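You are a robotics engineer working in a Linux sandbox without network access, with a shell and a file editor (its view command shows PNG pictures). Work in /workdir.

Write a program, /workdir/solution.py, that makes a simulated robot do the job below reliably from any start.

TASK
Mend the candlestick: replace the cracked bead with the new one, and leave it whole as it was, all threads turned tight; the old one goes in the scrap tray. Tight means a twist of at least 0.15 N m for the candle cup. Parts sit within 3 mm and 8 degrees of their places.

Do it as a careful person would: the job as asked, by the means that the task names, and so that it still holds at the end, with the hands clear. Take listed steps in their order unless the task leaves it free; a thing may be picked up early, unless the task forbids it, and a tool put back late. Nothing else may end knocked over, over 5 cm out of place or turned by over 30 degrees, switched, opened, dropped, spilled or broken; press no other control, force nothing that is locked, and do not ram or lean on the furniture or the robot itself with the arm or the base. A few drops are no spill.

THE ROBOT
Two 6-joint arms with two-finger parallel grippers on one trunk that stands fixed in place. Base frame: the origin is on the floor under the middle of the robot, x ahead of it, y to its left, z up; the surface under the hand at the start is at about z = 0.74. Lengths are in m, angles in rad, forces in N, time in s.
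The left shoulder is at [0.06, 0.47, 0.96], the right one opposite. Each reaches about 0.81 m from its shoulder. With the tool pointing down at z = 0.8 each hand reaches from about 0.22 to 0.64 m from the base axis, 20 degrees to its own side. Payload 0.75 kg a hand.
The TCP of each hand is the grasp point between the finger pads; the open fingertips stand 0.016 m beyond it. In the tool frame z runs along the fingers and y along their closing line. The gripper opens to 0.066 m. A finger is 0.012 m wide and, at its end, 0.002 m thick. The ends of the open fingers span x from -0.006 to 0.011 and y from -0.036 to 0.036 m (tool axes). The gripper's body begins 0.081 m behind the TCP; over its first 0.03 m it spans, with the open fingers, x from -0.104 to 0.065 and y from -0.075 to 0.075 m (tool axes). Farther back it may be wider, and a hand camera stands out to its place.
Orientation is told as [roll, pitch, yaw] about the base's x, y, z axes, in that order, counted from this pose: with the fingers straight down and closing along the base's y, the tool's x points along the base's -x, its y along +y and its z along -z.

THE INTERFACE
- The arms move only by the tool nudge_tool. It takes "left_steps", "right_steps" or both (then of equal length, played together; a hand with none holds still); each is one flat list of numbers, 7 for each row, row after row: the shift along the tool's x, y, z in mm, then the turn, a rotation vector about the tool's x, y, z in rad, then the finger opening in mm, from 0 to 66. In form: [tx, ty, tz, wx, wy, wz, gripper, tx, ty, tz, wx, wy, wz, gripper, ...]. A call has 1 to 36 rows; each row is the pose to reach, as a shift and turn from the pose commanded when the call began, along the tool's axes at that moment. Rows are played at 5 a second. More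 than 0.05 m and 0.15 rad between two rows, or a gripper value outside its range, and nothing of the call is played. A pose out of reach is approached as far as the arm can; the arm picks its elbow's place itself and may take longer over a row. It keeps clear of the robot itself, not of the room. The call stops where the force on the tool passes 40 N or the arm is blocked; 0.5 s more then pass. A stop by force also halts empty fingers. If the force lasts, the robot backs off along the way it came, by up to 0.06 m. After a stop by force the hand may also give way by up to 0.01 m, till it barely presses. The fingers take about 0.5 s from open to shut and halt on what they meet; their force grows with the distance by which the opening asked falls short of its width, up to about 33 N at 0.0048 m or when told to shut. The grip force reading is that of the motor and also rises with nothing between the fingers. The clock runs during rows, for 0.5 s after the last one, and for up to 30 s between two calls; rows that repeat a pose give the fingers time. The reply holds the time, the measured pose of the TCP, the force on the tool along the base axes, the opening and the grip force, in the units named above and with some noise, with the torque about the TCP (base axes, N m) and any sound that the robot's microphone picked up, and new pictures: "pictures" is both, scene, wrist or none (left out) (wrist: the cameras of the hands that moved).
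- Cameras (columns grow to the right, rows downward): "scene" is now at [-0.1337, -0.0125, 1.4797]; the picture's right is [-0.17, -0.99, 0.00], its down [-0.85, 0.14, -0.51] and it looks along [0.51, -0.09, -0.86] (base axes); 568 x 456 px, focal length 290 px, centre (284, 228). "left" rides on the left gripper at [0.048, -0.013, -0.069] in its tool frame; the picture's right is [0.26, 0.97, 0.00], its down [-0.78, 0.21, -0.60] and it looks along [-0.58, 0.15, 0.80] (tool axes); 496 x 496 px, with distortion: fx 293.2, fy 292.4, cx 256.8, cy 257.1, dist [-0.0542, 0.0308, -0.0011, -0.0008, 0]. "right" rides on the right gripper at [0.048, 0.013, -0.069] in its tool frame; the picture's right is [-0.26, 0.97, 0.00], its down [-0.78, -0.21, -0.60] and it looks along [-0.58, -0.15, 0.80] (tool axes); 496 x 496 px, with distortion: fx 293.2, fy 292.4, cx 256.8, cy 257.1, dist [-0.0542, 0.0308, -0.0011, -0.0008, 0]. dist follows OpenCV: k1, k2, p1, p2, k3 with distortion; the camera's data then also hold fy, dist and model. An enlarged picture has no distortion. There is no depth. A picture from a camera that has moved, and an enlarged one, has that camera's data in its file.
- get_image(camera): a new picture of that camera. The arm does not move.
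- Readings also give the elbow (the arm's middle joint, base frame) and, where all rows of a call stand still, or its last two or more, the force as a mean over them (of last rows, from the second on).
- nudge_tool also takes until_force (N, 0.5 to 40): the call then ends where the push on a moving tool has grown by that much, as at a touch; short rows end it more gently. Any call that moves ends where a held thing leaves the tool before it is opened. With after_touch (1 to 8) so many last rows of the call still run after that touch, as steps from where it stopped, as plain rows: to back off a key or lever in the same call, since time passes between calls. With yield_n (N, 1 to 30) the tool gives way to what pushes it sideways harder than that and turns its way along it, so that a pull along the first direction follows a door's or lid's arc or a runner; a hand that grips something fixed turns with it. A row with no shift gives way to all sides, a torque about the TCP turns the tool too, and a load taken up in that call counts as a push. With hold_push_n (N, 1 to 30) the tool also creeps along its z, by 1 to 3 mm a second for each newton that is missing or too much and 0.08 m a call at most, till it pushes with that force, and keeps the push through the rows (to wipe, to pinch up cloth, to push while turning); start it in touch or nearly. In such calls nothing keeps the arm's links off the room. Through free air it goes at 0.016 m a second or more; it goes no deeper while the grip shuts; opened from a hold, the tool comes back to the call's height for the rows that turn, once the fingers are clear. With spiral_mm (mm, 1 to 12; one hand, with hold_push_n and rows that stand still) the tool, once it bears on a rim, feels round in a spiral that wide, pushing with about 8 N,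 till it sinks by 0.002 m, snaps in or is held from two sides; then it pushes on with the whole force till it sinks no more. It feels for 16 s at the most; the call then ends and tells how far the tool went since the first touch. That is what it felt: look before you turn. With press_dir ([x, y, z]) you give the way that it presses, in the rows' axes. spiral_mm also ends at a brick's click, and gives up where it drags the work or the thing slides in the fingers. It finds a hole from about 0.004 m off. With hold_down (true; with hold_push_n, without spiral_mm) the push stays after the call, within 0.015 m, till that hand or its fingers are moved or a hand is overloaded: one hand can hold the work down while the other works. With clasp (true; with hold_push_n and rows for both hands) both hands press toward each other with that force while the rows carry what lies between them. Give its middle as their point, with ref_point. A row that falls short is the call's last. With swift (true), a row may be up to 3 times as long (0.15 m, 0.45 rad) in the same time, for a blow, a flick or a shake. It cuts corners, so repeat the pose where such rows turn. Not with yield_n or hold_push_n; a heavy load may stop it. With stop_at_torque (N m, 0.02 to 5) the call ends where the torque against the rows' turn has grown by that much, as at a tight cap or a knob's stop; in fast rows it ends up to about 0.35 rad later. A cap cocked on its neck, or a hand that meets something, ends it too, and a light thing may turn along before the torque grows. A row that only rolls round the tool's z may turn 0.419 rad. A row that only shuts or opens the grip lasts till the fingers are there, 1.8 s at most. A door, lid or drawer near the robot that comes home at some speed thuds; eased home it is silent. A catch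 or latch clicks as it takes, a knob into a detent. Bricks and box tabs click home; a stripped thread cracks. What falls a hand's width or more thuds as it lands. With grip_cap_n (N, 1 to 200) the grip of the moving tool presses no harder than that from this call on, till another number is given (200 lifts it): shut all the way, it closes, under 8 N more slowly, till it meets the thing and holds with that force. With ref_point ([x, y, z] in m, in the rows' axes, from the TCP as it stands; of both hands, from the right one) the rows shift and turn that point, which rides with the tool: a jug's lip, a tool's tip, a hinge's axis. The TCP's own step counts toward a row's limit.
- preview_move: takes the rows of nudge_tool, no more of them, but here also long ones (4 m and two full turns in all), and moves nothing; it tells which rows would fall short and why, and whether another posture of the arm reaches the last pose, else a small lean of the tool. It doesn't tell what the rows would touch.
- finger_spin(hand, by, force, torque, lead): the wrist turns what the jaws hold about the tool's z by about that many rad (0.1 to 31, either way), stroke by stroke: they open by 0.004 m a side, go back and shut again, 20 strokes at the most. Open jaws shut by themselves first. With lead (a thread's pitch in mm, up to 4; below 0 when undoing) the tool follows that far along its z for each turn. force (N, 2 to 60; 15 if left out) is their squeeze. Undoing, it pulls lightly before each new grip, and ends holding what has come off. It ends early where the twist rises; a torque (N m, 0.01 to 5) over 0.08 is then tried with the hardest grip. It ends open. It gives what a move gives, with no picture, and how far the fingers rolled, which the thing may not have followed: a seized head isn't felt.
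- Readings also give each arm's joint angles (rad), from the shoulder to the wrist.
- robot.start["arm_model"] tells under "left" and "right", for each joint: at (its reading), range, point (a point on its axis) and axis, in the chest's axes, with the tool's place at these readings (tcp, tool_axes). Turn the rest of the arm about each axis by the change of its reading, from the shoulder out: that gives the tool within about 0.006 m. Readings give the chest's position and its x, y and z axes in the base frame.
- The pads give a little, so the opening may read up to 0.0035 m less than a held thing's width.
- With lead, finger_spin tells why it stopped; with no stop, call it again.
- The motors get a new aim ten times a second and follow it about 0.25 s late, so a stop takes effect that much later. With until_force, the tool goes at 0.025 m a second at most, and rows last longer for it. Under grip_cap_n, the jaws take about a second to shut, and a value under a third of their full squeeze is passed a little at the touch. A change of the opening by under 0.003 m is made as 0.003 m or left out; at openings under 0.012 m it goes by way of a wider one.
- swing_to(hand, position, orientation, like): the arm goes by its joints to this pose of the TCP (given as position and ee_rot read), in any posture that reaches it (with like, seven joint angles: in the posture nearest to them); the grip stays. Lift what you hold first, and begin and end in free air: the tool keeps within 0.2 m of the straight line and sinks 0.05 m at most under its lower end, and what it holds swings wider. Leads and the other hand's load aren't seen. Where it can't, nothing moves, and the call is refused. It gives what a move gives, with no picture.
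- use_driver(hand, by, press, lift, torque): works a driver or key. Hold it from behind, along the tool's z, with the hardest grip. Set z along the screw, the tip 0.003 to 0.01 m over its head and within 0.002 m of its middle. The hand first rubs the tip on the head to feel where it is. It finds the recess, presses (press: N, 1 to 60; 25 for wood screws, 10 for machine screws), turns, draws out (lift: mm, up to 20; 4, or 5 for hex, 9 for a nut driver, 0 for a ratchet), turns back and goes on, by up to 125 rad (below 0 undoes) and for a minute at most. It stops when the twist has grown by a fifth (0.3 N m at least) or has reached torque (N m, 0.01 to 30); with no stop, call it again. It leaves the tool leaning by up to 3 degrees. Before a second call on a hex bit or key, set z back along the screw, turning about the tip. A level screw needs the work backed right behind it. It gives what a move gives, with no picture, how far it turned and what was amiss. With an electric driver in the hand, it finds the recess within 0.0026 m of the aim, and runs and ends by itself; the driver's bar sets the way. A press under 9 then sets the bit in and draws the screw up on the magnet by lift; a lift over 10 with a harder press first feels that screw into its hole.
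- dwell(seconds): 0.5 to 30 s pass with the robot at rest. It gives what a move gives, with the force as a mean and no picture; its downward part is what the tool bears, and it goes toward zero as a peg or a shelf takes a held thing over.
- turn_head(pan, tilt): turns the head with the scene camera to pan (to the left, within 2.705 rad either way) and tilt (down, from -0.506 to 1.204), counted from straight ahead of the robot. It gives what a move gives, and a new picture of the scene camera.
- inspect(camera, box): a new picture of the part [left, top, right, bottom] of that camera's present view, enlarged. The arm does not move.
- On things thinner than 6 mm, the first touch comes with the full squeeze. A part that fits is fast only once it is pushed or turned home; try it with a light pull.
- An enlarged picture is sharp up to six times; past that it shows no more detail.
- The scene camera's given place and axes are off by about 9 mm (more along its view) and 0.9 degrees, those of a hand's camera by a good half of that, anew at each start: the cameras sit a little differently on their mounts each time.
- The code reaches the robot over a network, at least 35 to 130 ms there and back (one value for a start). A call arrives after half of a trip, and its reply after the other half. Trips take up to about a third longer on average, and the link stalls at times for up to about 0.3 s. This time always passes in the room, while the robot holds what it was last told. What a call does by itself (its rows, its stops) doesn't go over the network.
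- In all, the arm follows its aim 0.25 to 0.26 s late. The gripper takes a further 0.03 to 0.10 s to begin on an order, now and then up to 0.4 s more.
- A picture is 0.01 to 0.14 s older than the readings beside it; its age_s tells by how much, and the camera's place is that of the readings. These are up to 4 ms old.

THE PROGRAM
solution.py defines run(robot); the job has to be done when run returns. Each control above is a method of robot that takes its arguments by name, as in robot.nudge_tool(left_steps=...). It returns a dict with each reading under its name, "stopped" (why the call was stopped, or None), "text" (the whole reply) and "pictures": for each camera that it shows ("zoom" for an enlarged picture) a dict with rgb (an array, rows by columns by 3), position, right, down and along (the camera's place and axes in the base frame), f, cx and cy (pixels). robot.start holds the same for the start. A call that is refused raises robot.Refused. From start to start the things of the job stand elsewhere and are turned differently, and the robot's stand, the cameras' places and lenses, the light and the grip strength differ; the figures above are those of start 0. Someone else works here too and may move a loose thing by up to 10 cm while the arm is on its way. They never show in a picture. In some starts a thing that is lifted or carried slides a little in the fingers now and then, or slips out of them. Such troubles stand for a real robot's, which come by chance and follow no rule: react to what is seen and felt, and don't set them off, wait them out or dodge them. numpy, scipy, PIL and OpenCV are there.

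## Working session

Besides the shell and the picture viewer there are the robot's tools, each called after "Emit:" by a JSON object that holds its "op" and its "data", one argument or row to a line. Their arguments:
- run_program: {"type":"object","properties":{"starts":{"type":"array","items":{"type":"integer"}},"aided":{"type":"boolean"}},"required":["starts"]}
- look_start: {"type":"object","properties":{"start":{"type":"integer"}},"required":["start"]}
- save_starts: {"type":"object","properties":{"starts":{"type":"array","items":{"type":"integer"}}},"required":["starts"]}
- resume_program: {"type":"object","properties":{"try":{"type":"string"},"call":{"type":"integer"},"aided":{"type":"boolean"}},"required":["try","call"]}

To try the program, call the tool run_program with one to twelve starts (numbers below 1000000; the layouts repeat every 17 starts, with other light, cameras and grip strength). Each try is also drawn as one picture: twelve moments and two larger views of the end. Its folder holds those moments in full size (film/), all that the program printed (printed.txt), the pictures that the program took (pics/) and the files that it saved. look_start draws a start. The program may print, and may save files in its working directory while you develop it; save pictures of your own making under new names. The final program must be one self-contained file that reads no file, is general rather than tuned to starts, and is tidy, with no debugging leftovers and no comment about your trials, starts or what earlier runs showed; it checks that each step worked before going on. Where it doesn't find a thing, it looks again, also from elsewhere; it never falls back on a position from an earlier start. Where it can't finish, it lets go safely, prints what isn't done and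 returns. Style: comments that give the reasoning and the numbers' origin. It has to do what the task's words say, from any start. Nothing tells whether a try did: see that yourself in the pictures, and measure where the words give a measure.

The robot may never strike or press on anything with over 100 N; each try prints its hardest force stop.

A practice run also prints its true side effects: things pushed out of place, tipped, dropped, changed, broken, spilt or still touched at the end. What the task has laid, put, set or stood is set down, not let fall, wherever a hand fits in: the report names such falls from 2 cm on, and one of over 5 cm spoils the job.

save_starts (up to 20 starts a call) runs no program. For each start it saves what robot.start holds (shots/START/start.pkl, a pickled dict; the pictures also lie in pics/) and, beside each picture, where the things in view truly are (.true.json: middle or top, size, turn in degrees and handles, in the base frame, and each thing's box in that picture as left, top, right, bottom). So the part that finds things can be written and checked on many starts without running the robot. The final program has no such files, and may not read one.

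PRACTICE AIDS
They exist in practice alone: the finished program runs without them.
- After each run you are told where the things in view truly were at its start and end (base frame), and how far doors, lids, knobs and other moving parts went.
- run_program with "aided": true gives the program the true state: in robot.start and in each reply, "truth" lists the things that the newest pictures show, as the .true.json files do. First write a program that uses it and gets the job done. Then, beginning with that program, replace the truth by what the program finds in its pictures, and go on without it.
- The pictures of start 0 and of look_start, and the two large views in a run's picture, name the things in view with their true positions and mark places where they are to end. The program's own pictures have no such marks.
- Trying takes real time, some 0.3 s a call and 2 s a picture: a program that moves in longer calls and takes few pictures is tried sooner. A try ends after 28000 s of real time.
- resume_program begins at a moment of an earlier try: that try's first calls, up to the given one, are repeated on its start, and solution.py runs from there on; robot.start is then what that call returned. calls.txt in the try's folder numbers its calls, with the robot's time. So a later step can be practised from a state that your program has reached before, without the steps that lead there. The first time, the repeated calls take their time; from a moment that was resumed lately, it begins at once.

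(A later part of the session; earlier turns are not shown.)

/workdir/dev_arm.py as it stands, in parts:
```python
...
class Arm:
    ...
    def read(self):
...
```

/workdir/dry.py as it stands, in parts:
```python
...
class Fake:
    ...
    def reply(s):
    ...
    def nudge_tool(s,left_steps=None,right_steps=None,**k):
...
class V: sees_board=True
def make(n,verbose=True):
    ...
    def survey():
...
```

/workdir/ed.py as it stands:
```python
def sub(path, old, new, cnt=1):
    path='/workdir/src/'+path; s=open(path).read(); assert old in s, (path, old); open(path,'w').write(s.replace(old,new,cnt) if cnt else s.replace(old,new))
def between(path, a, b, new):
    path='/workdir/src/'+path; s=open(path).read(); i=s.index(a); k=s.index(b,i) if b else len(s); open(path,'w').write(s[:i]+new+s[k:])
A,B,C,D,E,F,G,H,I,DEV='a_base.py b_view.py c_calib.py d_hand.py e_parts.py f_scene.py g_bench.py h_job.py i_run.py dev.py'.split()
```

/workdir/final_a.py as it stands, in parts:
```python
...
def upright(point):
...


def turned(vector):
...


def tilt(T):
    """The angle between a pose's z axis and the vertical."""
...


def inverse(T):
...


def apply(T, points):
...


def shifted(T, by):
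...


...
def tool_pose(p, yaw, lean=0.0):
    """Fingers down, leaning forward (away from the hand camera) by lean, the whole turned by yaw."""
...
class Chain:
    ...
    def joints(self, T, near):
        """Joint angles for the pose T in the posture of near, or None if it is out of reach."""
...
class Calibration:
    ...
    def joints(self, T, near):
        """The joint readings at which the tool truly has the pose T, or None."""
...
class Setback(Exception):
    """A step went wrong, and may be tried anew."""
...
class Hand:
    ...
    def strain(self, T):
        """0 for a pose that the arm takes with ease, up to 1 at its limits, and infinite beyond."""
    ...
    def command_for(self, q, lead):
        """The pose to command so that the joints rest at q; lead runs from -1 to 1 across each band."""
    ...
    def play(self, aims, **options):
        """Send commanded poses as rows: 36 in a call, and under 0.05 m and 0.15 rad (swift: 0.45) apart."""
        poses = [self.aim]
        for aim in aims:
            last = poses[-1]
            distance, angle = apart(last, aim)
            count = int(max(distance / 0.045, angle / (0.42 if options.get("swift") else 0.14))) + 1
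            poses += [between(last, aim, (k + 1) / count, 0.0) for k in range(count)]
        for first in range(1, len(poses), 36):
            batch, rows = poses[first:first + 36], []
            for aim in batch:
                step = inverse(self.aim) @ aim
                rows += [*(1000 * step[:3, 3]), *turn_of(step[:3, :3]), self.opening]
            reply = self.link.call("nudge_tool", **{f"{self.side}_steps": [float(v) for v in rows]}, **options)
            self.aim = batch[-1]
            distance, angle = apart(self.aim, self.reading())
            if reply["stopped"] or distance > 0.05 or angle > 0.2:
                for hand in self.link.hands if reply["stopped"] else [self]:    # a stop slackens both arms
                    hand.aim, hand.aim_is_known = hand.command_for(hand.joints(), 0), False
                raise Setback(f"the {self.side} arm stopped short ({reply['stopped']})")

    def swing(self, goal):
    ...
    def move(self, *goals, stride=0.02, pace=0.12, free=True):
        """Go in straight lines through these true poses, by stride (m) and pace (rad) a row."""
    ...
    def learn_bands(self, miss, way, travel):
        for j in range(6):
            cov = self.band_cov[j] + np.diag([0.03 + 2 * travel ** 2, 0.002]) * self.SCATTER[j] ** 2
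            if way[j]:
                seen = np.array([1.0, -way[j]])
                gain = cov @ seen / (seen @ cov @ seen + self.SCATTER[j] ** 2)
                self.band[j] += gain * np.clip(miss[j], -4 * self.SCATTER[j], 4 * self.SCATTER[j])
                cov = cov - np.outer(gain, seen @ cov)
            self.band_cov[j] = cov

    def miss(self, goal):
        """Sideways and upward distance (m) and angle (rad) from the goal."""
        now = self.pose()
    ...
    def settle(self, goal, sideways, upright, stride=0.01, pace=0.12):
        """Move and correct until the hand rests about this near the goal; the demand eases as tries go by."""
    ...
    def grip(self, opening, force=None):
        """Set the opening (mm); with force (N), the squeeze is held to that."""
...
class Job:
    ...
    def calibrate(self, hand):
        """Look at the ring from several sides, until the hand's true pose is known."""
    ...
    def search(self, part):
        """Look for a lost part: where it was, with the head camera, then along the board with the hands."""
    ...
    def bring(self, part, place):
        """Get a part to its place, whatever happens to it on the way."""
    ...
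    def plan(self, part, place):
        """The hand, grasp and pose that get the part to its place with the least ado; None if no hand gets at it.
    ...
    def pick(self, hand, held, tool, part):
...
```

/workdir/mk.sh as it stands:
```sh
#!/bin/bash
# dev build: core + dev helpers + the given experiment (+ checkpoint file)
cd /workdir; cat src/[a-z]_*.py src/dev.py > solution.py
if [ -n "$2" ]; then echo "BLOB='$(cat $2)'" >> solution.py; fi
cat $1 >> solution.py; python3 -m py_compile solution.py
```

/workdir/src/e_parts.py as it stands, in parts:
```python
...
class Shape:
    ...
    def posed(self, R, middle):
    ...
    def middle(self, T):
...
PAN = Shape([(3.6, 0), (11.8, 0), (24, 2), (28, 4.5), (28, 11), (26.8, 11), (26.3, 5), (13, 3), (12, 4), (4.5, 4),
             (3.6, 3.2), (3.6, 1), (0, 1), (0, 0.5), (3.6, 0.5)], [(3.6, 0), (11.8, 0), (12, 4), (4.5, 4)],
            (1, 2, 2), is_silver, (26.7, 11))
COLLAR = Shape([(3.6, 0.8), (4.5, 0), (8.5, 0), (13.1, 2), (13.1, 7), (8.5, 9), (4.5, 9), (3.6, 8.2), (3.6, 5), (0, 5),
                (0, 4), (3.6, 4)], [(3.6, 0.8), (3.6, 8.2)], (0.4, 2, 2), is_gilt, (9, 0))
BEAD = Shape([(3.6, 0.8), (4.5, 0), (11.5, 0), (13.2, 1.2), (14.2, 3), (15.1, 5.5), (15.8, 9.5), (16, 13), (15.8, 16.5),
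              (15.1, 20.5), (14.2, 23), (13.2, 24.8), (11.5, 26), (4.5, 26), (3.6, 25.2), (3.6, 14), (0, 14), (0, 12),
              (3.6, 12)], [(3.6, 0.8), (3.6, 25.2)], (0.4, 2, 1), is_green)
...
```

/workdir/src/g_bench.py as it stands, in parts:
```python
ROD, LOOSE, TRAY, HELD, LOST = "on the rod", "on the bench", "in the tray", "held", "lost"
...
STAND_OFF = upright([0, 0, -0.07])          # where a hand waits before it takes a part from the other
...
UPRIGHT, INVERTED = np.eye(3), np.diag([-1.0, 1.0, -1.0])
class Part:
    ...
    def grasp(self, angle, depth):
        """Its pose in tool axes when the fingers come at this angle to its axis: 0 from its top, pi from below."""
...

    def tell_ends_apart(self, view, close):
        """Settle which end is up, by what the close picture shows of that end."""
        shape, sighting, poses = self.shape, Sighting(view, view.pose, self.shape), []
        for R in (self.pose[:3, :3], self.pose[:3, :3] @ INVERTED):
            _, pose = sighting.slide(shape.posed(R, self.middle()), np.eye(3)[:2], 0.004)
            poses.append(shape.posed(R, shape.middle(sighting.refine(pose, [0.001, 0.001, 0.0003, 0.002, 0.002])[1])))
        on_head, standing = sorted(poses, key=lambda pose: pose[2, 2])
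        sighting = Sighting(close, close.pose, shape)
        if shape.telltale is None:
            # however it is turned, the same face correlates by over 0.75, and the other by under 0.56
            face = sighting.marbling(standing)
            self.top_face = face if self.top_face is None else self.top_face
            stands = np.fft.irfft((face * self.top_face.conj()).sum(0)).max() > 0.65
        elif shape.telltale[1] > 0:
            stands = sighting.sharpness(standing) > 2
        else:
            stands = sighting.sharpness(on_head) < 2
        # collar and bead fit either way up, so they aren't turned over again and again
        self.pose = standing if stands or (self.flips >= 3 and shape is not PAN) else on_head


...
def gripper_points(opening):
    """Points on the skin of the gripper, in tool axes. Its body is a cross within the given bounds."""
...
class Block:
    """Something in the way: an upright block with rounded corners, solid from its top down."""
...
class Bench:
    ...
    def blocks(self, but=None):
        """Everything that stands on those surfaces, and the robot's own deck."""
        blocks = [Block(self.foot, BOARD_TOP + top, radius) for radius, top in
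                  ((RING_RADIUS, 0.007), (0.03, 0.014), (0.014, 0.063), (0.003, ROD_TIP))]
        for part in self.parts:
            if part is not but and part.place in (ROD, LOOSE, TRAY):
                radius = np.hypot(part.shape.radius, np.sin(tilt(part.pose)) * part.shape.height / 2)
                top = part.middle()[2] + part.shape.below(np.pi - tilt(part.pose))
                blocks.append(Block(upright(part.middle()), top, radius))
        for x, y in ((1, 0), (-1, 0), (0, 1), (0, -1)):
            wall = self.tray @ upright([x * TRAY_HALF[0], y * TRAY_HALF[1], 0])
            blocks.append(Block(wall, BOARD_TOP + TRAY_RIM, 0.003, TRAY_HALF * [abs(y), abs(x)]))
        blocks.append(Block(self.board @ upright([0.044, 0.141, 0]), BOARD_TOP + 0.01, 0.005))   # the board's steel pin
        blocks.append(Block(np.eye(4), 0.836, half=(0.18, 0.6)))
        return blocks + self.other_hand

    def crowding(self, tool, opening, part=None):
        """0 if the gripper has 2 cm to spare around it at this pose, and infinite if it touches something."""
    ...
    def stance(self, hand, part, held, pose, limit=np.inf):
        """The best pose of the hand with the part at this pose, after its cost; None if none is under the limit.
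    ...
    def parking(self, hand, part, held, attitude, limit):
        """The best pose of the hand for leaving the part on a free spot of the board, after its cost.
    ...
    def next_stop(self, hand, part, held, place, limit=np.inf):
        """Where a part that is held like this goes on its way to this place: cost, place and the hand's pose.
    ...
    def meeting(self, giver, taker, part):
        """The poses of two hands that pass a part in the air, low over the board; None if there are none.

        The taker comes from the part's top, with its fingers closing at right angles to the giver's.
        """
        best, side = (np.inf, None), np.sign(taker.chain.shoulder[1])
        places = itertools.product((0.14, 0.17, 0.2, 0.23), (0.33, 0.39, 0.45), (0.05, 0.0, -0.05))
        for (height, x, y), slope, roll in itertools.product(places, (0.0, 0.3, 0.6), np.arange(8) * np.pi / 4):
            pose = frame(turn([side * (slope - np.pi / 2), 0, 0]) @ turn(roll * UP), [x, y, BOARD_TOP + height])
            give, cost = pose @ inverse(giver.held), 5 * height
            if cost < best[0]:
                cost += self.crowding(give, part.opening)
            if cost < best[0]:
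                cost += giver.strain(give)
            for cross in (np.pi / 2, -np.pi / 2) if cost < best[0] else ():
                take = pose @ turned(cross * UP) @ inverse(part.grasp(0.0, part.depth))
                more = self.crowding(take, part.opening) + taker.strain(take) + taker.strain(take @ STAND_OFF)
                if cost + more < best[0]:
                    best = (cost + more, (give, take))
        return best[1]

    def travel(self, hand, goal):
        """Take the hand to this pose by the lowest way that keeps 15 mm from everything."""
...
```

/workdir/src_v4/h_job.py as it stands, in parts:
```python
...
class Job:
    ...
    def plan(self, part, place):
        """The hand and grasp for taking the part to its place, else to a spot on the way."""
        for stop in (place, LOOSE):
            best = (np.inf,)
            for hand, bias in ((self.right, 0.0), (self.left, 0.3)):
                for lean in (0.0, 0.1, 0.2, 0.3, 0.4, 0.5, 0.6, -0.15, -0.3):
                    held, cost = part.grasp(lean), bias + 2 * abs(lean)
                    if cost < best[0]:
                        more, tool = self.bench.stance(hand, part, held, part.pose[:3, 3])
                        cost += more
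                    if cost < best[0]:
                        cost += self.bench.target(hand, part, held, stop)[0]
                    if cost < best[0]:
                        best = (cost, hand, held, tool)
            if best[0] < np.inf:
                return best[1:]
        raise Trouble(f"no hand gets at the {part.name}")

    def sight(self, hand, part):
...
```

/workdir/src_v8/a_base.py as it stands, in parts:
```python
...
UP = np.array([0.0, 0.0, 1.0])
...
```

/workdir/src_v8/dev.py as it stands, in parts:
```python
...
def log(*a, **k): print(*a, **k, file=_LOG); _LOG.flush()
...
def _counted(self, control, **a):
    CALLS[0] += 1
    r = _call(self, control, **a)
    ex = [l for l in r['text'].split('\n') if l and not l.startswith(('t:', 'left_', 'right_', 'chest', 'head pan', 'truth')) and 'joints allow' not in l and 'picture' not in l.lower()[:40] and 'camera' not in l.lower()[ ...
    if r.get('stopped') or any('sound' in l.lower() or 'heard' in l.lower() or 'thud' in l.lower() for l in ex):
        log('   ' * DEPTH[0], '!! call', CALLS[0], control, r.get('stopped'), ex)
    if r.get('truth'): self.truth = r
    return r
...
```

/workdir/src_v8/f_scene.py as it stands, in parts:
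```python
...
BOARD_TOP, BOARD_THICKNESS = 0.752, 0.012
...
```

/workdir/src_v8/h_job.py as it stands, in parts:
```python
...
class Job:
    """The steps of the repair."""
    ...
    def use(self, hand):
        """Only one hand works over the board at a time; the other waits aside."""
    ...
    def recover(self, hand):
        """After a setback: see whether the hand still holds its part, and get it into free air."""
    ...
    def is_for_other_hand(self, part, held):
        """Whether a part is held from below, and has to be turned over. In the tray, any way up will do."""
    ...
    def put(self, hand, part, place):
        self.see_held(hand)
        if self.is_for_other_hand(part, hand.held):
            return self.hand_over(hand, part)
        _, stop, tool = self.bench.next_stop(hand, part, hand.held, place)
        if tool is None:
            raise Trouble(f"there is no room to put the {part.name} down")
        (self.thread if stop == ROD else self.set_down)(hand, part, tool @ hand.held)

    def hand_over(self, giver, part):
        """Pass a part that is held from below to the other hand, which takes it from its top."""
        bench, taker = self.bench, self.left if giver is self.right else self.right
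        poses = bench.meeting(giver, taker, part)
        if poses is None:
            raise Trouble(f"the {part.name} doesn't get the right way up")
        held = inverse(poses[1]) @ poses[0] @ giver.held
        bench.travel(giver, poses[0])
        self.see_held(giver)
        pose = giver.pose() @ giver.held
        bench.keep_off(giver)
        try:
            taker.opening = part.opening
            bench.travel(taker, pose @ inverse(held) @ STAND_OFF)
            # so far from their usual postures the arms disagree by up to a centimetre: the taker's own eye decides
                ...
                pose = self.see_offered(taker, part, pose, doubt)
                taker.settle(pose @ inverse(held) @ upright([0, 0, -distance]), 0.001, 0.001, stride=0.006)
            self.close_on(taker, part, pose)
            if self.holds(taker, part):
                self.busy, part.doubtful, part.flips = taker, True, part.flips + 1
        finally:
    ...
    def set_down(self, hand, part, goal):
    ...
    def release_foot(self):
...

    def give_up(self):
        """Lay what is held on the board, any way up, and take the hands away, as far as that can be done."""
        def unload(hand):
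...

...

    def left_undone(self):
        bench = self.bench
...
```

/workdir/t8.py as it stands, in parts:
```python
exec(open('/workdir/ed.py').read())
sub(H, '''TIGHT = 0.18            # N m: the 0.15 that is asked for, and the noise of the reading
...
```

```bash
cd /workdir && cat > solution.py <<'EOF'
def show(r):
    print([l for l in r["text"].split("\n") if not l.startswith(("chest", "head", "truth", "left_", "right_w", "right_f", "right_g", "right joints"))], r["stopped"], [k for k in r if not k.startswith(("left", "right", "chest"))])
def run(robot):
    rows = []
    for k in (1, 2, 3, 4, 5, 6, 7, 7, 7):
        rows += [0, 0, -10 * k, 0, 0, 0, 47]
    print(robot.preview_move(right_steps=rows)["text"])
    show(robot.nudge_tool(right_steps=rows))
    show(robot.nudge_tool(right_steps=[0, 0, 0, 0, 0, 0, 47] * 2))
    show(robot.nudge_tool(right_steps=[0, 0, 10, 0, 0, 0, 47] * 2))
EOF
```

```text
(no output)
```

Emit:
{"op": "resume_program", "data": {
  "try": "043_start928",
  "call": 209,
  "aided": true
}}

```text
start 928: the program ran to its end; ended at 464 s after 4 calls; force stops 0; side effects: candle knop is still touched; picture: runs/050_start928/film.png
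truly, at the start (base frame, m): silver stem middle [0.43, -0.048, 0.791], turned -90.0 degrees; gilt collar middle [0.43, -0.048, 0.81], turned -90.0 degrees; new bead middle [0.544, 0.083, 0.765], turned 160.0 degrees; drip pan middle [0.43, -0.048, 0.855], turned -90.0 degrees; candle cup middle [0.43, -0.048, 0.873], turned -90.0 degrees; cracked bead middle [0.43, -0.048, 0.828], turned -90.0 degrees; candle scrap top [0.49, -0.228, 0.756], turned -90.0 degrees; candlestick foot middle [0.43, -0.048, 0.808], turned -90.0 degrees; repair board middle [0.43, -0.048, 0.75], turned -90.0 degrees; scrap tray middle [0.49, -0.228, 0.766], turned -90.0 degrees
truly, at the end (base frame, m): silver stem middle [0.431, -0.049, 0.791], turned -89.0 degrees; gilt collar middle [0.431, -0.05, 0.81], turned -89.0 degrees; new bead middle [0.32, 0.056, 0.888], turned 179.0 degrees; gilt collar middle [0.335, -0.115, 0.756], turned -72.0 degrees; drip pan middle [0.371, -0.259, 0.757], turned -107.0 degrees; candle cup middle [0.377, -0.171, 0.771], turned -77.0 degrees; cracked bead middle [0.489, -0.229, 0.769], turned -143.0 degrees; candle scrap top [0.49, -0.229, 0.756], turned -90.0 degrees; candlestick foot middle [0.431, -0.049, 0.808], turned -89.0 degrees; repair board middle [0.43, -0.049, 0.75], turned -90.0 degrees; scrap tray middle [0.49, -0.229, 0.766], turned -90.0 degrees
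right hand would fall short: row 5, 6, 7, 8, 9 (row 5: the arm would meet the robot's body; short by 0.012 m and 0.0 rad; no clear posture reaches the last pose from here; it does with the tool turned by [-0.175, 0.192, 0.0] rad about the base axes)
['t: 462.0', 'right_position: [0.2711, 0.027, 0.8751]', 'right_ee_rot: [-1.508, 0.011, 2.3]', 'right_contact_force: [0.9, 4.7, -4.5]', 'right_joint angles: [1.401, 0.681, 0.0, 1.995, -2.391, 1.154, 1.248]', 'right_elbow: [0.1, -0.2381, 1.156]', "right hand out of reach, approached as far as the arm can: row 5 (row 5: the arm would meet the robot's body; short by 0.012 m and 0.0 rad)"] None ['stopped', 'text', 't', 'head pan, tilt', 'truth', 'pictures']
['t: 463.0', 'right_position: [0.271, 0.0269, 0.8752]', 'right_ee_rot: [-1.508, 0.011, 2.3]', 'right_contact_force: [1.0, 3.8, -4.0]', 'right_mean force: [1.1, 4.41, -4.09]', 'right_joint angles: [1.401, 0.681, 0.0, 1.997, -2.391, 1.154, 1.248]', 'right_elbow: [0.1, -0.2381, 1.156]'] None ['stopped', 'text', 't', 'head pan, tilt', 'truth', 'pictures']
['t: 464.1', 'right_position: [0.2765, 0.0306, 0.879]', 'right_ee_rot: [-1.515, 0.002, 2.297]', 'right_contact_force: [-0.6, -3.7, 0.5]', 'right_joint angles: [1.391, 0.681, 0.0, 1.979, -2.398, 1.143, 1.246]', 'right_elbow: [0.1018, -0.239, 1.1559]'] None ['stopped', 'text', 't', 'head pan, tilt', 'truth', 'pictures']
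```

```bash
cd /workdir && python3 - <<'EOF'
import glob,re
for f in sorted(glob.glob('runs/0[34]*/log.txt')):
    n=0; out=[]; prev=None
    for i,l in enumerate(open(f)):
        m=re.search(r'< move (\w) #(\d+) to (\[.*?\]) miss ([\d.]+) (-?[\d.]+)',l)
        if m:
            key=(m.group(1),m.group(3))
            n=n+1 if key==prev else 1; prev=key
            if n==8: out.append((m.group(2),m.group(4),m.group(5)))
    if out: print(f,out)
EOF
```

```text
runs/030_start38/log.txt [('319', '2.0', '2.1')]
runs/040_start25/log.txt [('654', '1.8', '1.0')]
runs/041_start25/log.txt [('752', '0.9', '0.6')]
runs/042_start51/log.txt [('588', '2.5', '-0.0')]
runs/042_start54/log.txt [('604', '0.2', '0.8')]
runs/042_start58/log.txt [('504', '0.4', '0.5')]
```

```bash
cd /workdir && python3 - <<'EOF'
exec(open('/workdir/ed.py').read())
sub(D,'''            if reply["stopped"] or distance > 0.05 or angle > 0.2:
                for hand in self.link.hands if reply["stopped"] else [self]:    # a stop slackens both arms
                    hand.aim, hand.aim_is_known = hand.command_for(hand.joints(), 0), False
                raise Setback(f"the {self.side} arm stopped short ({reply['stopped']})")
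''','''            # a row that falls short ends the call as well, and only the reply's text tells of it
            if reply["stopped"] or "out of reach" in reply["text"] or distance > 0.05 or angle > 0.2:
                for hand in self.link.hands if reply["stopped"] else [self]:    # a stop slackens both arms
                    hand.aim, hand.aim_is_known = hand.command_for(hand.joints(), 0), False
                raise Setback(f"the {self.side} arm stopped short ({reply['stopped'] or 'out of reach'})")
''')
sub(D,'''            self.band_cov[j] = cov

''','''            self.band_cov[j] = cov
        self.band = np.clip(self.band, -0.025, 0.025)       # nearly twice the widest band: more is no friction

''')
sub(G,'''        blocks.append(Block(np.eye(4), 0.836, half=(0.18, 0.6)))
''','''        # the deck is 0.836 m high, and the robot keeps its arms some 15 mm off it
        blocks.append(Block(np.eye(4), 0.851, half=(0.195, 0.6)))
''')
sub(G,'''            if cost < best[0]:
                cost += self.crowding(give, part.opening)
            if cost < best[0]:
                cost += giver.strain(give)
            for cross in (np.pi / 2, -np.pi / 2) if cost < best[0] else ():
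                take = pose @ turned(cross * UP) @ inverse(part.grasp(0.0, part.depth))
                more = self.crowding(take, part.opening) + taker.strain(take) + taker.strain(take @ STAND_OFF)
                if cost + more < best[0]:
                    best = (cost + more, (give, take))
        return best[1]
''','''            cost += effort(giver, give, best[0] - cost)
            for cross in (np.pi / 2, -np.pi / 2):
                take = pose @ turned(cross * UP) @ inverse(part.grasp(0.0, part.depth))
                more = effort(taker, take, best[0] - cost)
                if cost + more < best[0]:
                    best = (cost + more, (give, take))
        return best[1]
''')
sub(G,'''        The taker comes from the part's top, with its fingers closing at right angles to the giver's.
        """
''','''        The taker comes from the part's top, with its fingers closing at right angles to the giver's.
        Either hand needs room to draw back.
        """
        def effort(hand, tool, limit):
            cost = 0.0
            for pose in (tool, tool @ STAND_OFF):
                cost += self.crowding(pose, part.opening) if cost < limit else np.inf
                cost += hand.strain(pose) if cost < limit else np.inf
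            return cost

''')
sub(G,"self.pose = standing if stands or (self.flips >= 3 and shape is not PAN) else on_head","self.pose = standing if stands or self.may_stay_inverted() else on_head")
sub(G,'''        # collar and bead fit either way up, so they aren't turned over again and again
''','')
sub(G,'''    def tell_ends_apart(self''','''    def may_stay_inverted(self):
        """Collar and bead fit either way up, so after four tries to turn one over it is taken as it is."""
        return self.flips >= 4 and self.shape in (COLLAR, BEAD)

    def tell_ends_apart(self''')
sub(H,'''        if self.is_for_other_hand(part, hand.held):
            return self.hand_over(hand, part)
''','''        if self.is_for_other_hand(part, hand.held):
            if not part.may_stay_inverted():
                return self.hand_over(hand, part)
            hand.held = part.shape.posed(hand.held[:3, :3] @ INVERTED, part.shape.middle(hand.held))
''')
sub(H,'''        poses = bench.meeting(giver, taker, part)
''','''        part.flips += 1
        poses = bench.meeting(giver, taker, part)
''')
sub(H,"self.busy, part.doubtful, part.flips = taker, True, part.flips + 1","self.busy, part.doubtful = taker, True")
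sub(H,'''                taker.settle(pose @ inverse(held) @ upright([0, 0, -distance]), 0.001, 0.001, stride=0.006)
''','''                goal = pose @ inverse(held) @ upright([0, 0, -distance])
                if apply(goal, gripper_points(part.opening))[:, 2].min() < BOARD_TOP + 0.01:
                    raise Setback("it is held out too low")
                taker.settle(goal, 0.001, 0.001, stride=0.006)
''')
between(H,'    def give_up(self):','    def left_undone','''    def unload(self, hand):
        """Lay what the hand holds on a free spot of the board, any way up."""
        self.recover(hand)
        if hand is not None and hand.part is not None:
            tool = self.bench.next_stop(hand, hand.part, hand.held, LOOSE)[2]
            if tool is not None:
                self.set_down(hand, hand.part, tool @ hand.held)

    def feel_down(self, hand):
        """The last resort for a part that is still held: go straight down till something is touched, and open."""
        if hand is not None and hand.part is not None:
            with contextlib.suppress(Setback):
                hand.play([shifted(hand.aim, (BOARD_TOP - 0.01 - hand.aim[2, 3]) * UP)], until_force=6)
            hand.grip(hand.part.opening)
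            self.recover(hand)

    def give_up(self):
        """Put down what is held, and take the hands away, as far as that can be done."""
        for step in (self.unload, self.unload, self.feel_down, lambda _: self.release_foot(), lambda _: self.use(None)):
            with contextlib.suppress(Trouble, Setback, self.link.robot.Refused):
                step(self.busy)

''')
sub(DEV,"if r.get('stopped') or any(","if r.get('stopped') or 'out of reach' in r['text'] or any(")
EOF
sed -n '/def recover/,/def holds/p' src/h_job.py
```

```text
    def recover(self, hand):
        """After a setback: see whether the hand still holds its part, and get it into free air."""
        if hand is None:
            return
        part = hand.part
        if part is not None and not self.holds(hand, part):
            part.lose((hand.pose() @ hand.held)[:3, 3])
            part.doubtful, part.fallen, hand.part = True, True, None
            hand.opening = part.opening
        now = hand.pose()
        near_rod = np.linalg.norm((now[:3, 3] - self.bench.foot[:3, 3])[:2]) < 0.03
        with contextlib.suppress(Setback):
            hand.grip(hand.opening)
            for lift in np.arange(BOARD_TOP + (0.16 if near_rod else 0.07) - now[2, 3], 0.002, -0.005):
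                if hand.route(hand.line([shifted(now, lift * UP)], 0.01)) is not None:
                    hand.move(shifted(now, lift * UP), stride=0.006, free=False)
                    break

    def holds(self, hand, part):
```

```bash
cd /workdir && cat dry.py; cat off.py | head -40; cat xs.py
```

```text
# kinematic dry run: ideal eyes, joints with bands
exec(open('/workdir/off.py').read())
import time
class Fake:
    class Refused(Exception): pass
    def __init__(s,n):
        s.start=pickle.load(open(f'/workdir/shots/{n}/start.pkl','rb')); s.now=dict(s.start); s.t=0; s.calls=0
        s.ch={h:Chain(s.start,h) for h in ('left','right')}
        s.q={h:s.ch[h].at.copy() for h in s.ch}; s.cq={h:s.q[h].copy() for h in s.ch}; s.cmd={h:s.ch[h].pose(s.q[h]) for h in s.ch}
        s.true={}
        for f in glob.glob(f'/workdir/shots/{n}/**/*.true.json',recursive=True):
            j=json.load(open(f)); j=j if isinstance(j,list) else j.get('things',j.get('truth'))
            for t in j: s.true.setdefault(t['name'],t)
    def go(s,h,T):
        c=s.ch[h]; q=c.joints(T,s.cq[h])
        if q is None: print('   IK fail',h); return
        s.cq[h]=q; mid=q+Hand.SAG*c.weight(q); s.q[h]=np.clip(s.q[h],mid-Hand.HALF_BAND,mid+Hand.HALF_BAND)
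    def reply(s):
        s.calls+=1; s.t+=0.6
        for h,c in s.ch.items():
            T=c.pose(s.q[h]); s.now[h+'_position']=T[:3,3]; s.now[h+'_ee_rot']=Rotation.from_matrix(T[:3,:3]@TOOL_DOWN.T).as_euler('xyz')
            a=np.zeros(7); a[c.used]=s.q[h]; s.now[h+'_joint angles']=a
        s.now['stopped']=None; s.now['t']=s.t; return dict(s.now)
    def nudge_tool(s,left_steps=None,right_steps=None,**k):
        for h,rows in (('left',left_steps),('right',right_steps)):
            if rows is None: continue
            base=s.cmd[h]
            for r in np.reshape(rows,(-1,7)):
                s.cmd[h]=base@frame(turn(r[3:6]),r[:3]/1000); s.go(h,s.cmd[h]); s.t+=0.2; s.now[h+'_finger_gap']=r[6]/1000
        return s.reply()
    def swing_to(s,hand,position,orientation):
        T=frame(Rotation.from_euler('xyz',orientation).as_matrix()@TOOL_DOWN,position); a=s.cmd[hand]
        for k in range(10): s.go(hand,between(a,T,(k+1)/10,0))
        s.cmd[hand]=T; s.t+=2; return s.reply()
    def dwell(s,seconds): return s.reply()
    def turn_head(s,**k): return s.reply()
class V: sees_board=True
def make(n,verbose=True):
    r=Fake(n); j=Job(r); b=j.bench
    def centre(n): return np.array(r.true[n]['centre'] if 'centre' in r.true[n] else r.true[n]['top'])
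    C=centre('candlestick foot' if 'candlestick foot' in r.true else 'cracked bead')*[1,1,0]+BOARD_TOP*UP
    def survey():
        for h in (j.left,j.right): h.swing(h.aside); h.grip(48)
        b.board=upright(C); b.foot=upright(C); b.tray=upright(C+[.06,-.18,0])
        for p in b.parts: p.pose=upright(b.on_axis(p.seat))
        b.new_bead.place=LOOSE; b.new_bead.pose=upright(centre('new bead')*[1,1,0]+BOARD_TOP*UP)
    j.survey=survey
    for h in (j.left,j.right): h.look=lambda board:V(); h.fingers_seen=2
    j.look=lambda h:V(); j.sight=lambda h,p,*a,**k:np.zeros(3); j.see_held=lambda h:V(); j.holds=lambda h,p:True
    j.examine=lambda p:setattr(p,'doubtful',False)
    b.see_foot=lambda v:True; j.wind_up=lambda t:(j.lower_cup(6),(1,0.3))[1]
    globals()['tray_in']=lambda *a:None
    return r,j
if __name__=='__main__':
  for n in [int(a) for a in sys.argv[1:]] or range(17):
    r,j=make(n); out=[]; t0=time.time()
    def wrap(name,fmt):
        f=getattr(j,name)
        def g(*a):
            res=f(*a); out.append(fmt(res,*a)); return res
        setattr(j,name,g)
    wrap('plan',lambda res,p,pl:f"{p.name.split()[0][:3]}{p.name.split()[1][:3]}:{res[0].side[0]}{np.arcsin(-res[1][0,2]):+.1f}" if res else 'NOPLAN')
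    wrap('plan_strokes',lambda res:f"[{j.lean} {j.sweep:.1f}]"); wrap('recover',lambda res,h:'RECOVER'); wrap('steady_foot',lambda res,n:f"<{np.round(j.left.joints(),1)}>")
    try: j.mend(); e='ok'
    except (Trouble,Setback) as x: e=repr(x)
    print(n,e,f"t={r.t:.0f} calls={r.calls} cpu={time.time()-t0:.0f}",' '.join(out),flush=True)
# offline helpers
import pickle,sys,glob,json,os
for f in sorted(glob.glob('/workdir/src/[a-h]_*.py')): exec(compile(open(f).read(),f,'exec'))
np.set_printoptions(precision=4, suppress=True, linewidth=170)
def mm(v): return np.round(np.asarray(v)*1000,1)
def draw(img,uv,col=(255,0,255),k=1,r=12):
    for u in uv:
        if np.all(np.abs(u)<1e4): cv2.circle(img,(int(round((u[0]+.5)*k*16-8)),int(round((u[1]+.5)*k*16-8))),r,col,-1,cv2.LINE_AA,4)
def tile(imgs,cols,path='/workdir/m.png',size=None):
    if size: imgs=[cv2.resize(i,(size,int(size*i.shape[0]/i.shape[1])),interpolation=cv2.INTER_AREA) for i in imgs]
    h=max(i.shape[0] for i in imgs); w=max(i.shape[1] for i in imgs)
    W=np.zeros((h*((len(imgs)+cols-1)//cols),w*cols,3),np.uint8)
    for k,i in enumerate(imgs): W[(k//cols)*h:(k//cols)*h+i.shape[0],(k%cols)*w:(k%cols)*w+i.shape[1]]=i
    cv2.imwrite(path,W[...,::-1])
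def loadpic(f):
    j=json.load(open(f[:-4]+'.json')); j['rgb']=cv2.imread(f)[...,::-1]; return View(j)
def ray(v,uv):
    d=np.r_[(np.array(uv)-v.centre)/v.focal,1]; return v.pose[:3,:3]@d
def onz(v,uv,z):
    d=ray(v,uv); return v.pose[:3,3]+d*(z-v.pose[2,3])/d[2]
def rundir(n): return glob.glob(f'/workdir/runs/{int(n):03d}_*')[0] if str(n).isdigit() else '/workdir/runs/'+n
class Shots:
    def __init__(s,n): s.S,s.more=pickle.load(open(rundir(n)+'/d.pkl','rb'))
    def __len__(s): return len(s.S)
    def __getitem__(s,k):
        d=s.S[k]; v=View.__new__(View); v.__dict__=dict(d['view']); v.rgb=cv2.imdecode(v.rgb,1).astype(np.float32); v.meta=d; return v
def label(im,t): cv2.putText(im,str(t),(5,16),0,0.5,(255,255,0),1,cv2.LINE_AA); return im
def crop(v,point,half,size=300,gamma=0.7,camera=None,outline=None):
    cam=v.pose if camera is None else camera
    mid=v.project(point,cam); k=size/2/(half/np.linalg.norm(point-cam[:3,3])*v.focal[0])
    M=np.array([[k,0,size/2-k*mid[0]],[0,k,size/2-k*mid[1]]])
    im=cv2.warpAffine((255*(v.rgb/255)**gamma).astype(np.uint8),M,(size,size),flags=cv2.INTER_CUBIC)
    if outline is not None:
        shape,T=outline; c=inverse(T)@cam; draw(im,(v.project(shape.outline(c[:3,3])[0],c)-mid)*k+size/2,r=12)
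    return im
def true_of(m,name):
    for t in m['truth'] or []:
        n=t['name']
        if n=='gilt collar' and 'centre' in t: n='lower collar' if abs(t['centre'][2]-.8105)<.002 else 'upper collar'
        if n==name and 'centre' in t: return t
# stress: drop carried parts on purpose (practice only)
def body(robot):
    rng = np.random.default_rng(int(1e4 * abs(robot.start['right_position'][0] + robot.start['left_position'][2])))
    state = dict(n=0, parts={})
    travel = Bench.travel
    def dropping(b, hand, goal):
        part = hand.part
        if part is not None and STACK[-1] in ('set_down', 'thread') and state['n'] < DROPS and state['parts'].get(part.name, 0) < 1 and rng.random() < CHANCE:
            for _ in range(30):
                a = hand.pose(); share = rng.uniform(0, 1)
                p = a[:3, 3] + share * (goal[:3, 3] - a[:3, 3]); p[2] = max(a[2, 3], goal[2, 3]) + 0.005 if rng.random() < .6 else p[2] + 0.02
                T = tool_pose(p, hand.heading(p) + rng.uniform(-1.5, 1.5), rng.choice([0, .5, .8, -.6, .8]))
                if hand.strain(T) < 0.7 and b.crowding(T, 66) < 1 and min(k.gap(apply(T @ hand.held, circle(part.shape.radius, 0, 12)[0])) for k in b.blocks()) > 0.006:
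                    state['n'] += 1; state['parts'][part.name] = 1
                    travel(b, hand, T)
                    hand.opening = part.opening
                    try: hand.play([hand.aim @ upright([0, s * 0.003, 0]) for s in (1, 2, 3, 3)])
                    except Setback: pass
                    hand.grip(0, 15); log('DROPPED', part.name, rel(T[:3, 3]))
                    raise Setback('dropped on purpose')
        return travel(b, hand, goal)
    Bench.travel = dropping
    _run(robot)
DROPS, CHANCE = 4, 0.6
```

```bash
cd /workdir && sed -i "s/s.now\['stopped'\]=None;/s.now['stopped']=None; s.now['text']='';/" dry.py && (timeout 560 python3 dry.py 7 9 16 1 4 | cut -c1-330 & timeout 560 python3 dry.py 0 6 5 12 2 | cut -c1-330; wait)
```

```text
7 ok t=401 calls=157 cpu=23 <[ 0.9  0.8  1.6  1.4  0.5 -0.4]> [0.0 2.4] cancup:r-0.0 dripan:r-0.0 uppcol:r-0.0 crabea:r-0.0 newbea:r+0.3 uppcol:r+0.0 dripan:r+0.0 cancup:r+0.0 <[ 0.9  0.8  1.6  1.4  0.5 -0.4]> [0.0 2.4]
9 ok t=406 calls=157 cpu=23 <[ 0.9  0.8  1.6  1.4  0.5 -0.4]> [0.0 2.4] cancup:r-0.0 dripan:r-0.1 uppcol:r-0.0 crabea:r-0.0 newbea:r+0.1 uppcol:r-0.0 dripan:r-0.1 cancup:r-0.0 <[ 0.9  0.8  1.6  1.4  0.5 -0.4]> [0.0 2.4]
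16 ok t=405 calls=157 cpu=19 <[0.9 1.  1.2 1.1 0.6 0. ]> [0.0 2.4] cancup:r-0.0 dripan:r-0.0 uppcol:r-0.0 crabea:r-0.0 newbea:r+0.3 uppcol:r-0.0 dripan:r-0.0 cancup:r-0.0 <[0.9 1.  1.2 1.1 0.6 0. ]> [0.0 2.4]
1 ok t=416 calls=159 cpu=23 <[ 0.7  1.   1.3  1.   0.9 -0.4]> [0.0 2.4] cancup:r-0.0 dripan:r-0.0 uppcol:r-0.0 crabea:r-0.0 newbea:l+0.3 uppcol:r+0.0 dripan:r-0.0 cancup:r+0.0 <[ 0.7  0.9  1.5  1.2  0.7 -0.4]> [0.0 2.4]
4 ok t=404 calls=157 cpu=19 <[ 0.9  0.9  1.4  1.3  0.5 -0.3]> [0.0 2.4] cancup:r-0.0 dripan:r-0.0 uppcol:r-0.0 crabea:r-0.0 newbea:r+0.2 uppcol:r-0.0 dripan:r-0.0 cancup:r-0.0 <[ 0.9  0.9  1.4  1.3  0.5 -0.3]> [0.0 2.4]
0 ok t=517 calls=187 cpu=42 <[ 1.1  0.9  1.4 -1.2  0.5  0.2]> [0.3 1.2] cancup:r+0.2 dripan:r+0.2 uppcol:r+0.2 crabea:r+0.2 newbea:l+0.5 uppcol:r+0.2 dripan:r+0.2 cancup:r+0.2 <[ 1.1  0.9  1.4 -1.2  0.5  0.2]> [0.3 1.2]
6 ok t=412 calls=157 cpu=27 <[ 1.1  1.1  1.1 -1.   0.6 -0.1]> [0.0 2.4] cancup:r+0.1 dripan:r+0.1 uppcol:r+0.1 crabea:r+0.1 newbea:r+0.6 uppcol:r+0.1 dripan:r+0.1 cancup:r+0.1 <[ 1.1  1.1  1.1 -1.   0.6 -0.1]> [0.0 2.4]
5 ok t=420 calls=159 cpu=26 <[ 1.2  0.9  1.5 -1.4  0.5  0.4]> [0.0 2.4] cancup:r+0.1 dripan:r-0.0 uppcol:r+0.1 crabea:r+0.1 newbea:l+0.4 uppcol:r+0.1 dripan:r+0.0 cancup:r+0.1 <[ 1.2  0.9  1.5 -1.4  0.5  0.4]> [0.0 2.4]
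12 ok t=404 calls=157 cpu=19 <[ 0.9  0.9  1.4  1.3  0.5 -0.3]> [0.0 2.4] cancup:r-0.0 dripan:r-0.0 uppcol:r-0.0 crabea:r-0.0 newbea:r+0.2 uppcol:r-0.0 dripan:r-0.0 cancup:r-0.0 <[ 0.9  0.9  1.4  1.3  0.5 -0.3]> [0.0 2.4]
2 ok t=404 calls=157 cpu=20 <[ 0.7  0.9  1.5  1.2  0.7 -0.4]> [0.0 2.4] cancup:r-0.0 dripan:r-0.0 uppcol:r-0.0 crabea:r-0.0 newbea:r+0.4 uppcol:r+0.0 dripan:r-0.0 cancup:r+0.0 <[ 0.7  0.9  1.5  1.2  0.7 -0.4]> [0.0 2.4]
```

```bash
cd /workdir && cat > an50.py <<'EOF'
src=open('/workdir/dry.py').read().split("if __name__")[0]; exec(src)
for n in (7,16,6,1):
    r,j=make(n); j.survey(); b=j.bench
    for p in (b.cup,b.pan,b.collar): pass
    for part in (b.new_bead,b.pan):
      for giver,taker in ((j.left,j.right),(j.right,j.left)):
        s=''
        for ang in (1.8,2.1,2.4,2.8,np.pi,-2.8,-2.4,-2.1,-1.8):
            giver.held=part.grasp(ang,part.depth); t0=time.time()
            m=b.meeting(giver,taker,part)
            if m is None: s+=' NONE'; continue
            g,t=m; P=g@giver.held
            lows=[apply(T,gripper_points(part.opening)) for T in (g,g@STAND_OFF,t,t@STAND_OFF)]
            deck=Block(np.eye(4),.836,half=(.18,.6))
            s+=f" {ang:.1f}:{P[0,3]:.2f},{P[2,3]-BOARD_TOP:.2f} d{min(deck.gap(p) for p in lows)*1000:.0f} f{(min(p[:,2].min() for p in lows)-BOARD_TOP)*1000:.0f}"
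        print(n,part.name[:4],giver.side[0],s,f'{time.time()-t0:.1f}s',flush=True)
EOF
timeout 500 python3 an50.py
```

```text
7 new  l  1.8:0.39,0.14 d165 f121 2.1:0.39,0.14 d156 f118 2.4:0.39,0.14 d144 f93 2.8:0.45,0.14 d199 f82 3.1:0.39,0.17 d148 f95 -2.8:0.45,0.14 d155 f37 -2.4:0.39,0.14 d142 f54 -2.1:0.39,0.14 d153 f88 -1.8:0.39,0.14 d165 f121 1.0s
7 new  r  1.8:0.33,0.14 d57 f47 2.1:0.33,0.14 d53 f65 2.4:0.39,0.14 d108 f65 2.8:0.45,0.14 d174 f82 3.1:0.45,0.17 d174 f95 -2.8:0.39,0.14 d141 f47 -2.4:0.45,0.14 d207 f85 -2.1:0.33,0.14 d89 f65 -1.8:0.33,0.14 d100 f98 0.3s
7 drip l  1.8:0.39,0.14 d165 f112 2.1:0.39,0.14 d155 f112 2.4:0.45,0.14 d210 f97 2.8:0.45,0.14 d199 f81 3.1:0.33,0.17 d89 f63 -2.8:0.39,0.14 d95 f35 -2.4:0.39,0.14 d140 f52 -2.1:0.39,0.14 d150 f86 -1.8:0.39,0.14 d164 f112 1.1s
7 drip r  1.8:0.33,0.14 d57 f47 2.1:0.33,0.14 d53 f65 2.4:0.39,0.14 d108 f65 2.8:0.45,0.14 d174 f81 3.1:0.45,0.17 d174 f95 -2.8:0.33,0.14 d53 f65 -2.4:0.33,0.14 d100 f88 -2.1:0.33,0.14 d89 f65 -1.8:0.33,0.14 d100 f97 0.3s
16 new  l  1.8:0.45,0.14 d220 f121 2.1:0.45,0.14 d210 f118 2.4:0.45,0.14 d202 f93 2.8:0.45,0.14 d199 f82 3.1:0.33,0.17 d86 f47 -2.8:0.45,0.14 d198 f41 -2.4:0.39,0.14 d142 f54 -2.1:0.45,0.14 d208 f88 -1.8:0.45,0.14 d219 f121 1.6s
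16 new  r  1.8:0.33,0.14 d57 f47 2.1:0.33,0.14 d53 f65 2.4:0.39,0.14 d108 f65 2.8:0.33,0.14 d53 f65 3.1:0.39,0.20 d137 f125 -2.8:0.45,0.14 d166 f65 -2.4:0.39,0.14 d148 f65 -2.1:0.33,0.14 d89 f65 -1.8:0.33,0.14 d100 f98 0.3s
16 drip l  1.8:0.45,0.14 d219 f112 2.1:0.45,0.14 d209 f112 2.4:0.45,0.14 d201 f91 2.8:0.45,0.14 d199 f81 3.1:0.33,0.17 d85 f43 -2.8:0.45,0.14 d196 f39 -2.4:0.39,0.14 d140 f52 -2.1:0.45,0.14 d205 f86 -1.8:0.45,0.14 d216 f112 1.8s
16 drip r  1.8:0.33,0.14 d57 f47 2.1:0.33,0.14 d53 f65 2.4:0.39,0.14 d108 f65 2.8:0.45,0.14 d166 f65 3.1:0.45,0.20 d187 f125 -2.8:0.45,0.14 d166 f65 -2.4:0.39,0.14 d148 f65 -2.1:0.33,0.14 d89 f65 -1.8:0.33,0.14 d100 f97 0.3s
6 new  l  1.8:0.33,0.14 d53 f65 2.1:0.33,0.14 d53 f65 2.4:0.33,0.14 d95 f81 2.8:0.33,0.14 d53 f65 3.1:0.33,0.14 d53 f33 -2.8:0.33,0.14 d53 f65 -2.4:0.33,0.14 d95 f73 -2.1:0.33,0.14 d53 f65 -1.8:0.33,0.14 d53 f65 0.2s
6 new  r  1.8:0.33,0.14 d57 f47 2.1:0.33,0.14 d53 f65 2.4:0.33,0.14 d82 f47 2.8:0.33,0.14 d53 f65 3.1:0.33,0.14 d53 f33 -2.8:0.33,0.14 d89 f65 -2.4:0.33,0.14 d87 f54 -2.1:0.33,0.14 d89 f65 -1.8:0.33,0.14 d100 f98 0.3s
6 drip l  1.8:0.33,0.14 d100 f97 2.1:0.33,0.14 d95 f80 2.4:0.33,0.14 d95 f80 2.8:0.33,0.14 d95 f63 3.1:0.33,0.14 d53 f33 -2.8:0.33,0.14 d75 f39 -2.4:0.33,0.14 d95 f75 -2.1:0.33,0.14 d95 f80 -1.8:0.33,0.14 d75 f97 0.2s
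6 drip r  1.8:0.33,0.14 d57 f47 2.1:0.33,0.14 d53 f65 2.4:0.33,0.14 d82 f47 2.8:0.33,0.14 d53 f65 3.1:0.33,0.14 d53 f33 -2.8:0.33,0.14 d89 f65 -2.4:0.33,0.14 d84 f52 -2.1:0.33,0.14 d89 f65 -1.8:0.33,0.14 d100 f97 0.3s
1 new  l  1.8:0.45,0.14 d220 f121 2.1:0.45,0.14 d212 f98 2.4:0.45,0.14 d209 f98 2.8:0.33,0.14 d95 f65 3.1:0.33,0.17 d63 f77 -2.8:0.33,0.14 d82 f37 -2.4:0.45,0.14 d174 f85 -2.1:0.45,0.14 d174 f98 -1.8:0.45,0.14 d219 f121 1.4s
1 new  r  1.8:0.33,0.14 d57 f47 2.1:0.33,0.14 d53 f65 2.4:0.45,0.14 d202 f93 2.8:0.45,0.14 d174 f82 3.1:0.33,0.17 d75 f63 -2.8:0.33,0.14 d71 f69 -2.4:0.45,0.14 d200 f54 -2.1:0.33,0.14 d89 f65 -1.8:0.33,0.14 d100 f98 0.2s
1 drip l  1.8:0.45,0.14 d219 f112 2.1:0.45,0.14 d212 f97 2.4:0.45,0.14 d210 f97 2.8:0.33,0.14 d95 f63 3.1:0.33,0.17 d63 f77 -2.8:0.33,0.14 d84 f35 -2.4:0.45,0.14 d174 f88 -2.1:0.45,0.14 d174 f97 -1.8:0.45,0.14 d216 f112 1.5s
1 drip r  1.8:0.33,0.14 d57 f47 2.1:0.33,0.14 d53 f65 2.4:0.39,0.14 d108 f65 2.8:0.33,0.14 d57 f47 3.1:0.33,0.17 d75 f63 -2.8:0.33,0.14 d70 f69 -2.4:0.39,0.14 d108 f65 -2.1:0.33,0.14 d89 f65 -1.8:0.33,0.14 d100 f97 0.3s/workdir/src/g_bench.py:274: RuntimeWarning: invalid value encountered in scalar subtract
  more = effort(taker, take, best[0] - cost)
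```

```bash
cd /workdir && python3 - <<'EOF'
exec(open('/workdir/ed.py').read())
sub(G,"            for cross in (np.pi / 2, -np.pi / 2):\n","            for cross in (np.pi / 2, -np.pi / 2) if cost < best[0] else ():\n")
EOF
cat > x51.py <<'EOF'
def body(robot):
    j = Job(robot); b = j.bench; bead = b.new_bead
    j.survey(); j.calibrate(j.right); j.calibrate(j.left)
    bead.doubtful = True
    j.bring(bead, LOOSE)
    # lay the bead on its side, let the job stand it up again
    for k in range(2):
        hand = (j.right, j.left)[k]
        for ang in (0.75, -0.75, 0.6, -0.6):
            held = bead.grasp(ang, bead.depth); c, tool = b.stance(hand, bead, held, bead.pose)
            if tool is not None: break
        else:
            continue
        try:
            j.pick(hand, held, tool, bead)
            opts = [b.parking(hand, bead, hand.held, R, np.inf) for R in [R for R in bead.attitudes if abs(tilt(R) - np.pi / 2) < .01][::3]]
            c, tool = min(opts, key=lambda o: o[0])
            log('LAYING', c)
            j.set_down(hand, bead, tool @ hand.held)
        except Setback:
            j.recover(j.busy)
        bead.doubtful = True
        j.bring(bead, LOOSE)
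        log('FLIPS', bead.flips, np.round(bead.pose[:3, 2], 2))
        if bead.pose[2, 2] < 0.9:
            j.pick(*j.plan(bead, ROD), bead); j.bring(bead, LOOSE)
            log('FLIPS', bead.flips, np.round(bead.pose[:3, 2], 2))
    # a row that falls short
    h = j.right; j.use(h)
    try:
        b.travel(h, tool_pose([0.30, -0.25, 0.95], 0.0))
        h.move(tool_pose([0.14, -0.25, 0.83], 0.0))
    except Setback as e:
        log('SHORT', e); j.recover(h)
    j.use(None)
    # held from below after four tries
    bead.flips = 4; bead.pose = bead.shape.posed(INVERTED, bead.middle())
    j.pick(*j.plan(bead, ROD), bead); j.put(j.busy, bead, LOOSE); log('KEPT', bead.place, np.round(bead.pose[:3, 2], 2))
    j.pick(*j.plan(bead, ROD), bead)
    j.unload = lambda hand: None
    j.give_up()
    log('GAVE UP', bead.place)
EOF
./mk.sh x51.py
```

```text
(no output)
```

Emit:
{"op": "run_program", "data": {
  "starts": [928,7],
  "aided": true
}}

```text
start 928: the program ran to its end; ended at 252 s after 108 calls; force stops 0; side effects: none; picture: runs/051_start928/film.png
truly, at the start (base frame, m): silver stem middle [0.43, -0.048, 0.791], turned -90.0 degrees; gilt collar middle [0.43, -0.048, 0.81], turned -90.0 degrees; new bead middle [0.544, 0.083, 0.765], turned 160.0 degrees; drip pan middle [0.43, -0.048, 0.855], turned -90.0 degrees; candle cup middle [0.43, -0.048, 0.873], turned -90.0 degrees; cracked bead middle [0.43, -0.048, 0.828], turned -90.0 degrees; candle scrap top [0.49, -0.228, 0.756], turned -90.0 degrees; candlestick foot middle [0.43, -0.048, 0.808], turned -90.0 degrees; repair board middle [0.43, -0.048, 0.75], turned -90.0 degrees; scrap tray middle [0.49, -0.228, 0.766], turned -90.0 degrees
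truly, at the end (base frame, m): silver stem middle [0.43, -0.048, 0.791], turned -90.0 degrees; gilt collar middle [0.43, -0.048, 0.81], turned -90.0 degrees; new bead middle [0.363, -0.165, 0.765], turned -6.0 degrees; drip pan middle [0.43, -0.048, 0.855], turned -90.0 degrees; candle cup middle [0.43, -0.048, 0.873], turned -90.0 degrees; cracked bead middle [0.43, -0.048, 0.828], turned -90.0 degrees; candle scrap top [0.49, -0.228, 0.756], turned -90.0 degrees; scrap tray middle [0.49, -0.228, 0.766], turned -90.0 degrees

start 7: the program ran to its end; ended at 283 s after 138 calls; force stops 0; side effects: none; picture: runs/051_start7/film.png
truly, at the start (base frame, m): silver stem middle [0.33, -0.098, 0.791], turned -90.0 degrees; gilt collar middle [0.33, -0.098, 0.81], turned -90.0 degrees; new bead middle [0.418, 0.018, 0.765], turned 95.0 degrees; drip pan middle [0.33, -0.098, 0.855], turned -90.0 degrees; candle cup middle [0.33, -0.098, 0.873], turned -90.0 degrees; cracked bead middle [0.33, -0.098, 0.828], turned -90.0 degrees; candle scrap top [0.39, -0.278, 0.756], turned -90.0 degrees; candlestick foot middle [0.33, -0.098, 0.808], turned -90.0 degrees; scrap tray middle [0.39, -0.278, 0.766], turned -90.0 degrees; repair board middle [0.33, -0.098, 0.75], turned -90.0 degrees; candlestick leaflet middle [0.681, -0.018, 0.873], turned -85.0 degrees
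truly, at the end (base frame, m): silver stem middle [0.33, -0.098, 0.791], turned -90.0 degrees; gilt collar middle [0.33, -0.098, 0.81], turned -90.0 degrees; new bead middle [0.28, -0.239, 0.765], turned 114.0 degrees; gilt collar middle [0.33, -0.098, 0.845], turned -90.0 degrees; drip pan middle [0.33, -0.098, 0.855], turned -90.0 degrees; candle cup middle [0.33, -0.098, 0.873], turned -90.0 degrees; cracked bead middle [0.33, -0.098, 0.828], turned -90.0 degrees; candle scrap top [0.39, -0.278, 0.756], turned -90.0 degrees; scrap tray middle [0.39, -0.278, 0.766], turned -90.0 degrees; candlestick foot middle [0.33, -0.098, 0.808], turned -90.0 degrees; repair board middle [0.33, -0.098, 0.75], turned -90.0 degrees; nail brush middle [0.662, 0.6, 0.917], turned -90.0 degrees
```

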